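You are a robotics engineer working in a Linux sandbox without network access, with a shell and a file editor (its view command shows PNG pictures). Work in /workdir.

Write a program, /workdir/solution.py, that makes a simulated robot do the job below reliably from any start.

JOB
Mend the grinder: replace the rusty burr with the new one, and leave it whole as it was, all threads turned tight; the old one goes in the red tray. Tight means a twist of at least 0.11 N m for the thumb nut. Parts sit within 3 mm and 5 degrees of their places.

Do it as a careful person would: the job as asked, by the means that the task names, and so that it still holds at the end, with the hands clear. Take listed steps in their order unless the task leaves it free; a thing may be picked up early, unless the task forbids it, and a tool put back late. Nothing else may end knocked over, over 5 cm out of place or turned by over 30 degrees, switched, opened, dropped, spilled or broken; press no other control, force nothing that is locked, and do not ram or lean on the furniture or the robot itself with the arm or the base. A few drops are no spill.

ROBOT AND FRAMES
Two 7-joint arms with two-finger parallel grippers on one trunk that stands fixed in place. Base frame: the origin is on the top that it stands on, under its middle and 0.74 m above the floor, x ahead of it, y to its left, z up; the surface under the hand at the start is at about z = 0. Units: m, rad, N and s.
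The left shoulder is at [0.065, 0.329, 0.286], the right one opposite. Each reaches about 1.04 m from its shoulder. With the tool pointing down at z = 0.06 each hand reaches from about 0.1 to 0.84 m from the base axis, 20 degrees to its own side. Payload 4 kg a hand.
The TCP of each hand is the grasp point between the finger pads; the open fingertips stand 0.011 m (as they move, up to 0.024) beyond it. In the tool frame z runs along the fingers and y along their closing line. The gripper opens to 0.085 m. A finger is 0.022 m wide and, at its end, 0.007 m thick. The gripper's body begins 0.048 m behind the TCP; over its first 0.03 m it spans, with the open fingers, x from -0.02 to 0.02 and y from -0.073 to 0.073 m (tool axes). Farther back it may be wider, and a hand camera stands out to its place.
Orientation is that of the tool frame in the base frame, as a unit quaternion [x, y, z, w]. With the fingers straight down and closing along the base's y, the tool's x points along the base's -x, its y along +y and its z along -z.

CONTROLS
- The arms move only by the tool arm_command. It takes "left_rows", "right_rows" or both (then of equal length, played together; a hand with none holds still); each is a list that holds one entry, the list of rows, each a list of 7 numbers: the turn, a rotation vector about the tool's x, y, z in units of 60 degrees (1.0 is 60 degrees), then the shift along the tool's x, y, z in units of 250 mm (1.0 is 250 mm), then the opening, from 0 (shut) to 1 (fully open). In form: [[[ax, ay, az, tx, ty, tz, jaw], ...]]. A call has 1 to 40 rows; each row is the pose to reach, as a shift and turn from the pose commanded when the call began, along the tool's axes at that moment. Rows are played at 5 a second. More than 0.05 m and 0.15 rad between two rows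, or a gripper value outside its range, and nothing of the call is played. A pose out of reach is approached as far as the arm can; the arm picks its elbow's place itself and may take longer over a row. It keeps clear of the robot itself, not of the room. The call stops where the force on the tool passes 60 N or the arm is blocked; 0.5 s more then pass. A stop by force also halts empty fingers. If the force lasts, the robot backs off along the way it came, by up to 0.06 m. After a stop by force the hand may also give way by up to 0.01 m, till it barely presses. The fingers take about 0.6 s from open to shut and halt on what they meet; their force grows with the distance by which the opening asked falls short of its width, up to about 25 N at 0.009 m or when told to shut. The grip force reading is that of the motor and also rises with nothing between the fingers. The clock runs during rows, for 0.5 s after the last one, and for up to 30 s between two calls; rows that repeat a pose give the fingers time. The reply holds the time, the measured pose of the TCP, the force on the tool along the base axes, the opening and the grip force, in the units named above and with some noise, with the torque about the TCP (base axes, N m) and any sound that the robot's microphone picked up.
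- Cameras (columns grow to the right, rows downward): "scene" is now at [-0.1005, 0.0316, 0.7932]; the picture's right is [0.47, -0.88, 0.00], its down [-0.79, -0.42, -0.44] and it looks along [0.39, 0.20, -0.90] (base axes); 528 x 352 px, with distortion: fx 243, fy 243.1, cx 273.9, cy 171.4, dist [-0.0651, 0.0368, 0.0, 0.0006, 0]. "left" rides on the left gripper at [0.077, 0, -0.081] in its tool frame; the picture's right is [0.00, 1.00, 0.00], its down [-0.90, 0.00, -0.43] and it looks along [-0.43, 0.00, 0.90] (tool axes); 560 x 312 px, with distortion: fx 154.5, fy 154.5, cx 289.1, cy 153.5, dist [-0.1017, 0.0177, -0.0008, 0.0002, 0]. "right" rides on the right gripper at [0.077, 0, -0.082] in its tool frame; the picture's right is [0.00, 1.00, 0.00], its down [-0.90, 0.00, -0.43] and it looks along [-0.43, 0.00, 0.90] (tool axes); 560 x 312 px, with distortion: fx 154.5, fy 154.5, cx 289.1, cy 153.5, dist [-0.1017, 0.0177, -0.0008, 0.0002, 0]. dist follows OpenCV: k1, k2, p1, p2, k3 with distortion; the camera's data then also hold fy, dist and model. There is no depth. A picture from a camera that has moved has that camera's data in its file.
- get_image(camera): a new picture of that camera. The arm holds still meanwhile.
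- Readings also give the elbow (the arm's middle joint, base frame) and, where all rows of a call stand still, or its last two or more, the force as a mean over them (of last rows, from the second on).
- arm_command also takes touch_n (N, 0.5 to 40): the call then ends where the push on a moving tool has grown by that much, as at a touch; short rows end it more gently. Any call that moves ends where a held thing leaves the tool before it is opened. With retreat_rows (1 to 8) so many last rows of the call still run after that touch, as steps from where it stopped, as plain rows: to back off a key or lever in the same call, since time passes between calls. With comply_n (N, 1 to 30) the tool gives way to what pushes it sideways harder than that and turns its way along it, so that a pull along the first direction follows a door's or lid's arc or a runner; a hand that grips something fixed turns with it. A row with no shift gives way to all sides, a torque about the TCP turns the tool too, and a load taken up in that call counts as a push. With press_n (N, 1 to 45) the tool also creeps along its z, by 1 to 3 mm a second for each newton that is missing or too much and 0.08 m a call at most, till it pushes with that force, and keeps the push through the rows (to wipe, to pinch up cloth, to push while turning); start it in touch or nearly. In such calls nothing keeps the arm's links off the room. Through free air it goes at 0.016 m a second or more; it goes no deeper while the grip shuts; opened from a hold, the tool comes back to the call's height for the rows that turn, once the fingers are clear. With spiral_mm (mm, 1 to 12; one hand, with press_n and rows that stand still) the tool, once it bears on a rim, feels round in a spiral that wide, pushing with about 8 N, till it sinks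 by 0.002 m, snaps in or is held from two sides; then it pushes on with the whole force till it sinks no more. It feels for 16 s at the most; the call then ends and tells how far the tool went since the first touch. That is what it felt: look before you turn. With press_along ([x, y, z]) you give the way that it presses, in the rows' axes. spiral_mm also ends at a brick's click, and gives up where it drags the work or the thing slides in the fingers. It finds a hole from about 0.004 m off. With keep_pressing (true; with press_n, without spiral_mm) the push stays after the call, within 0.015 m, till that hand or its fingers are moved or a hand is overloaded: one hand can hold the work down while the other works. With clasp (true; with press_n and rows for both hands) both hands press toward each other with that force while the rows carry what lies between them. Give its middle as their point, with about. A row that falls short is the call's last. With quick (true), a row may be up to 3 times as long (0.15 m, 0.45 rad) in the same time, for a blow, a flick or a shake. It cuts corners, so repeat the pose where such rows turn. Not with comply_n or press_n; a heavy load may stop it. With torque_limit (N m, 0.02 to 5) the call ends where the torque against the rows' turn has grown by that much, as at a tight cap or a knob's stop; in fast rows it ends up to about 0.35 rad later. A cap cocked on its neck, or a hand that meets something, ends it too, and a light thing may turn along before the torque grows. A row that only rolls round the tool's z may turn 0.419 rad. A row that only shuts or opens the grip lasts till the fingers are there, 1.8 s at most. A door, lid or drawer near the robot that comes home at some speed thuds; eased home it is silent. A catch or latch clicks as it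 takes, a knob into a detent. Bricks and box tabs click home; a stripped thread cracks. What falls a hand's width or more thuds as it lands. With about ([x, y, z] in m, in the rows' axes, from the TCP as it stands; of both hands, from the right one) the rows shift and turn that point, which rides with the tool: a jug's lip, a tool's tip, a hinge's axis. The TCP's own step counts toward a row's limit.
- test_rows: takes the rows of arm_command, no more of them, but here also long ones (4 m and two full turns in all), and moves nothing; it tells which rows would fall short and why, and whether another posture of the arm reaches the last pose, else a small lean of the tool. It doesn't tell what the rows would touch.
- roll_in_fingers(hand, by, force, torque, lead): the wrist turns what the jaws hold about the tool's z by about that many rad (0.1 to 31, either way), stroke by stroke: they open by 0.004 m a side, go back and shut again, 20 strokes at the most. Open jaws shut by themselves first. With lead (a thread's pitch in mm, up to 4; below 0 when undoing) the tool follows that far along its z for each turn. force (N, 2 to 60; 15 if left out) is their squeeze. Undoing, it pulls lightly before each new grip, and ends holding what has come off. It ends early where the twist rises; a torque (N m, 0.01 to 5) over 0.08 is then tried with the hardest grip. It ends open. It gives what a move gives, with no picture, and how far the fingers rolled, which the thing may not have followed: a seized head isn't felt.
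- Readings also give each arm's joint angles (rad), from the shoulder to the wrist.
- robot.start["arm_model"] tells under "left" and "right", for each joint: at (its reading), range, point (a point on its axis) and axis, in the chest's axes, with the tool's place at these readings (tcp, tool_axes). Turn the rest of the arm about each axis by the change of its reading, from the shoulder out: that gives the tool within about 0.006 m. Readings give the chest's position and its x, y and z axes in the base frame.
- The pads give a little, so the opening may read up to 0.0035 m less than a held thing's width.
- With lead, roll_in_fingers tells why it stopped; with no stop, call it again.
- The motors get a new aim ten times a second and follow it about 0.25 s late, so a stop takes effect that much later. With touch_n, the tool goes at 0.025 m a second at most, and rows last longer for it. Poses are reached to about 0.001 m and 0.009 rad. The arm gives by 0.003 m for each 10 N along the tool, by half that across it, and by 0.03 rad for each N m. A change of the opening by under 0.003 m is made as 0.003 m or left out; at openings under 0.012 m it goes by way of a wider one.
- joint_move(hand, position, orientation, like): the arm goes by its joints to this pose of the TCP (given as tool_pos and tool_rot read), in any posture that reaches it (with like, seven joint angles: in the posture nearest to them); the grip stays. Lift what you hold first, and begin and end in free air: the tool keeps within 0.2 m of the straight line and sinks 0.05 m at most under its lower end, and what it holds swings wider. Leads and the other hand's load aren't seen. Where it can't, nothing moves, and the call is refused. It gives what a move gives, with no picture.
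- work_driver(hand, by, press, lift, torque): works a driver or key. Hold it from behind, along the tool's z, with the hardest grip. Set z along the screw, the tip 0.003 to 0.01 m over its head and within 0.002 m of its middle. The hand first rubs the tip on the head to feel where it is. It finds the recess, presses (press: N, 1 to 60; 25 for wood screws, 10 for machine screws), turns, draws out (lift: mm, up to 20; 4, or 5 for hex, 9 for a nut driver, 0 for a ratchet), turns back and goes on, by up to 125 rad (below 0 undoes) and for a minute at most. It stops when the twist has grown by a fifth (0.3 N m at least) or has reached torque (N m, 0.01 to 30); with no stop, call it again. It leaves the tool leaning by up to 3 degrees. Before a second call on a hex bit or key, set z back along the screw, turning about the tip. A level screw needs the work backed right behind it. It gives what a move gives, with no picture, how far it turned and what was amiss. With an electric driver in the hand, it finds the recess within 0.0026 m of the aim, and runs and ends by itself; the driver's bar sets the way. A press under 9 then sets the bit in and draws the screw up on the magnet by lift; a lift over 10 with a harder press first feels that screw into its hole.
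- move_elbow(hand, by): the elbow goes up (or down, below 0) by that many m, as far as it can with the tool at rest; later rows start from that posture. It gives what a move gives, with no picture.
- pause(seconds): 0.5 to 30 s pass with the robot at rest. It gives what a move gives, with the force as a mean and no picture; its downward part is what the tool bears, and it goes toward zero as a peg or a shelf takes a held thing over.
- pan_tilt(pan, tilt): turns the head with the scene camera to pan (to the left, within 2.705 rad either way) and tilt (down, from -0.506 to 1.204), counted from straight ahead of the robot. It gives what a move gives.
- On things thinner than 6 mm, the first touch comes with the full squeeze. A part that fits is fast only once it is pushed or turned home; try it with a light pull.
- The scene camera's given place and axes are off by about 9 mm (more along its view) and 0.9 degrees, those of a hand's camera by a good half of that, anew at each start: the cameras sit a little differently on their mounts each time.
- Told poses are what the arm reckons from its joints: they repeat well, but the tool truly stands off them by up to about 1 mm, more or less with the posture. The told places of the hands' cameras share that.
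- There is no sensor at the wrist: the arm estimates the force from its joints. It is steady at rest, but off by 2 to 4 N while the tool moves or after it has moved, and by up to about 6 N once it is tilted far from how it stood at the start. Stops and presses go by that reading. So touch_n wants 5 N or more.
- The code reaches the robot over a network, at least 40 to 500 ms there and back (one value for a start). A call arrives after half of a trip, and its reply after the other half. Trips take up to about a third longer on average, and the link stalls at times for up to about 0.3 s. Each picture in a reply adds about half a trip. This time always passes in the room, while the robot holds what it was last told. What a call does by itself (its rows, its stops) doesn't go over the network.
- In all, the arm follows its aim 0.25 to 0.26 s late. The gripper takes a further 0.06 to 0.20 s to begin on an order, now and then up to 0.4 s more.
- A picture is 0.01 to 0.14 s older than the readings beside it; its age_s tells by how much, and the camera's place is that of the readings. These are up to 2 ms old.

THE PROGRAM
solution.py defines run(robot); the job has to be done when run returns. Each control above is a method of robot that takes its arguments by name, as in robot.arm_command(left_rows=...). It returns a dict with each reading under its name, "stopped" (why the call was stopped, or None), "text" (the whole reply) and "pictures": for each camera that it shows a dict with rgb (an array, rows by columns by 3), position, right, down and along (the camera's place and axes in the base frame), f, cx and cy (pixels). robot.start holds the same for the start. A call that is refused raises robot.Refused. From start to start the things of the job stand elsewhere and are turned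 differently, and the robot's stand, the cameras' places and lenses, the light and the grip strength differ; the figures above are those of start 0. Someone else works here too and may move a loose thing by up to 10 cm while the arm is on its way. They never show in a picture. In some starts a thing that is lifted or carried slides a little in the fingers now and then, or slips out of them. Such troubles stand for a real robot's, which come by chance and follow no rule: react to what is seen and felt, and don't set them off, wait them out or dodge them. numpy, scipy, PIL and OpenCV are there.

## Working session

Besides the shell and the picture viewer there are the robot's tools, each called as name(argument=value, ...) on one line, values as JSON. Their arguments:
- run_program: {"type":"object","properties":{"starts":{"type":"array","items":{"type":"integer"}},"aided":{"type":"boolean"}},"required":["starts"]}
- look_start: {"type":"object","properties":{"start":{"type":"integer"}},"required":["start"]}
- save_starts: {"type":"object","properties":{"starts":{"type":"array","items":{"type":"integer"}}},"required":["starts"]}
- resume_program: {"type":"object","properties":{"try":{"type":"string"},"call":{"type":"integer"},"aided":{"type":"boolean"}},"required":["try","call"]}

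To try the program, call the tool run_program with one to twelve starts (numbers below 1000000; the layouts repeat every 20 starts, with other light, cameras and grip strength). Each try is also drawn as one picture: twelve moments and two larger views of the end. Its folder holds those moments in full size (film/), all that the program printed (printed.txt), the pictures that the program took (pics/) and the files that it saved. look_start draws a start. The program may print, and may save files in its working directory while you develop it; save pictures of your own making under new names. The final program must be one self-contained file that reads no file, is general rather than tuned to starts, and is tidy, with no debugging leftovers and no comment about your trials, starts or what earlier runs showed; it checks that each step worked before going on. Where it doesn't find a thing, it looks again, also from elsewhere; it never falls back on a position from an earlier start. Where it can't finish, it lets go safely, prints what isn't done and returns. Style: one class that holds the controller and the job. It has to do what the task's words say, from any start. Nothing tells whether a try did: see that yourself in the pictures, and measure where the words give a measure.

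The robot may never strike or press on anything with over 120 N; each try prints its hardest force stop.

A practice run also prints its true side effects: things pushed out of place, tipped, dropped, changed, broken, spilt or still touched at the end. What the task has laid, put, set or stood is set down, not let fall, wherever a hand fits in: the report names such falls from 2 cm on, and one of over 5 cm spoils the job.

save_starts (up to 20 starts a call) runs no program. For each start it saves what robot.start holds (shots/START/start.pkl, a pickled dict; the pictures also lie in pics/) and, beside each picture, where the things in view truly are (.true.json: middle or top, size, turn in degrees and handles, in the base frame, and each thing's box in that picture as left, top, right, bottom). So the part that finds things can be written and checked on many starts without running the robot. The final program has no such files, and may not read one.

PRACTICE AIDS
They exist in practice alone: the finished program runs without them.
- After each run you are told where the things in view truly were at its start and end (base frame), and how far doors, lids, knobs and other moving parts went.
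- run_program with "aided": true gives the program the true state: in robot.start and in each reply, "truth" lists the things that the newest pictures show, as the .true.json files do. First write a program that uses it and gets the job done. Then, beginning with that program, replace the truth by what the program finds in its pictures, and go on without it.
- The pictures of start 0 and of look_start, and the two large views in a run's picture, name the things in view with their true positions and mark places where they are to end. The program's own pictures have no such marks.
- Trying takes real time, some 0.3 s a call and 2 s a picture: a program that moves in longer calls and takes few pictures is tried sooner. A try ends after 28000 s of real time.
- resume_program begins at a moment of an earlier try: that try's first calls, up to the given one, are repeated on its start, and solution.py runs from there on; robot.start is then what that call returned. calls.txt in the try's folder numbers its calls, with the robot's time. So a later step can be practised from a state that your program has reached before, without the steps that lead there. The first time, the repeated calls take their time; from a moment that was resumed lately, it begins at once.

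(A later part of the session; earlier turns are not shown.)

View /workdir/s.png

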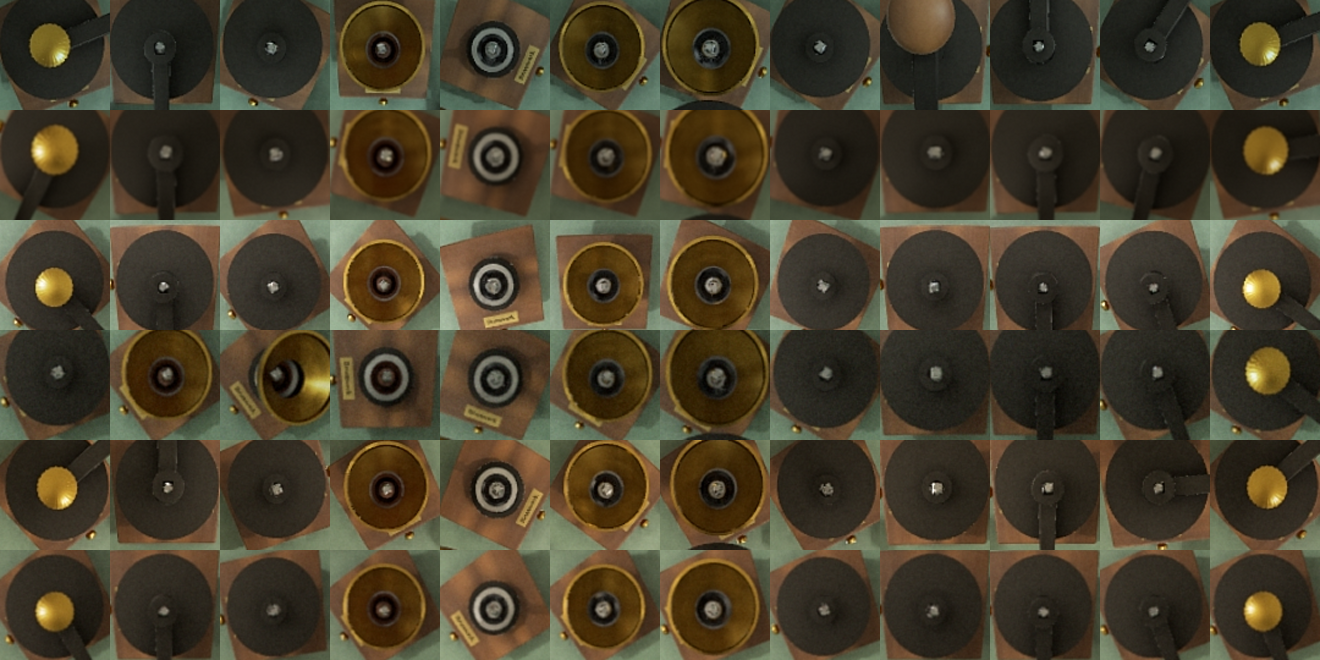

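View /workdir/runs/041_start115/film.png

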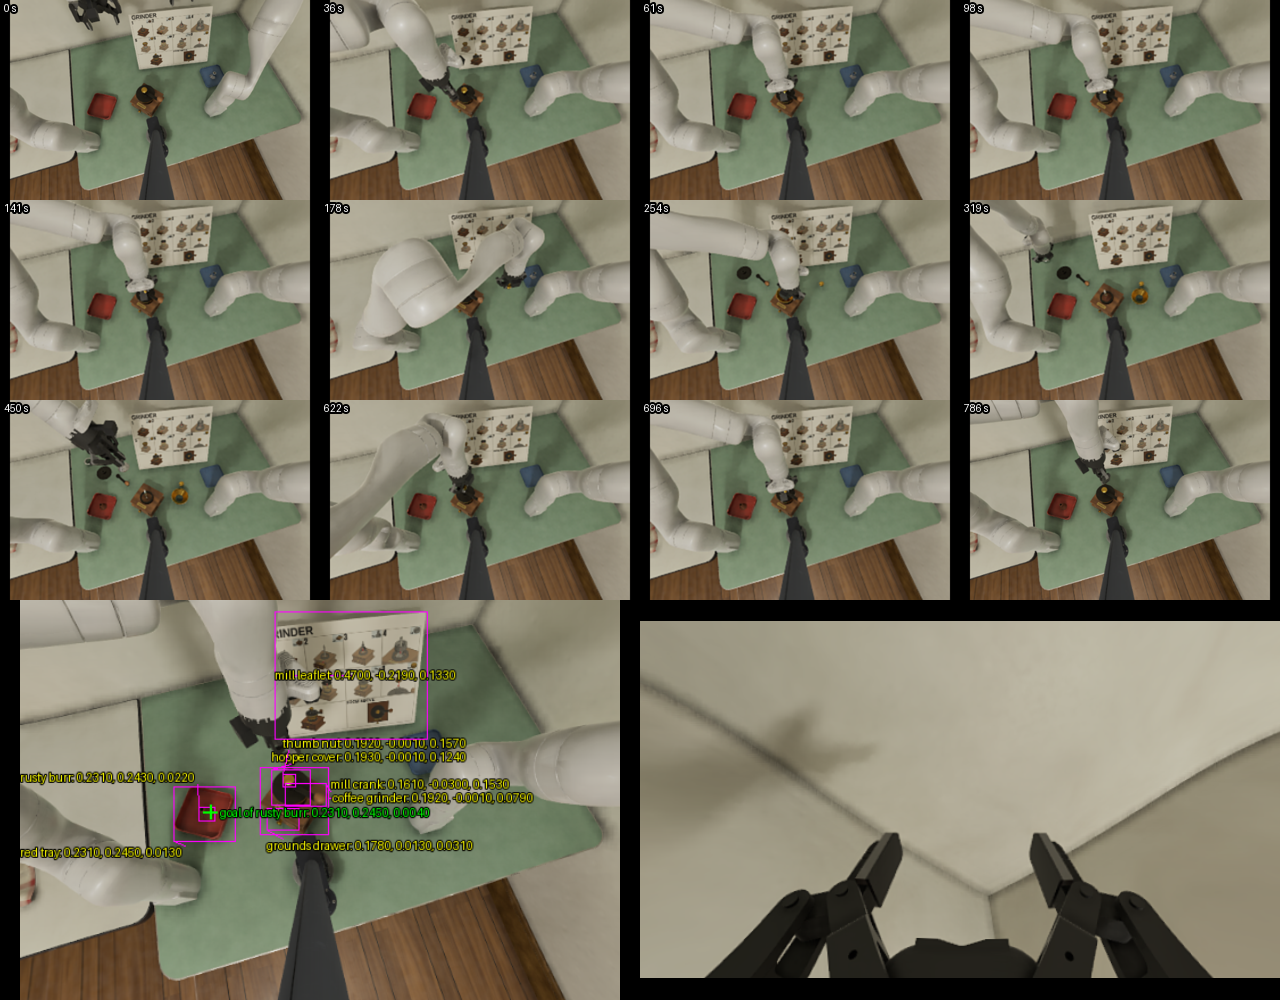

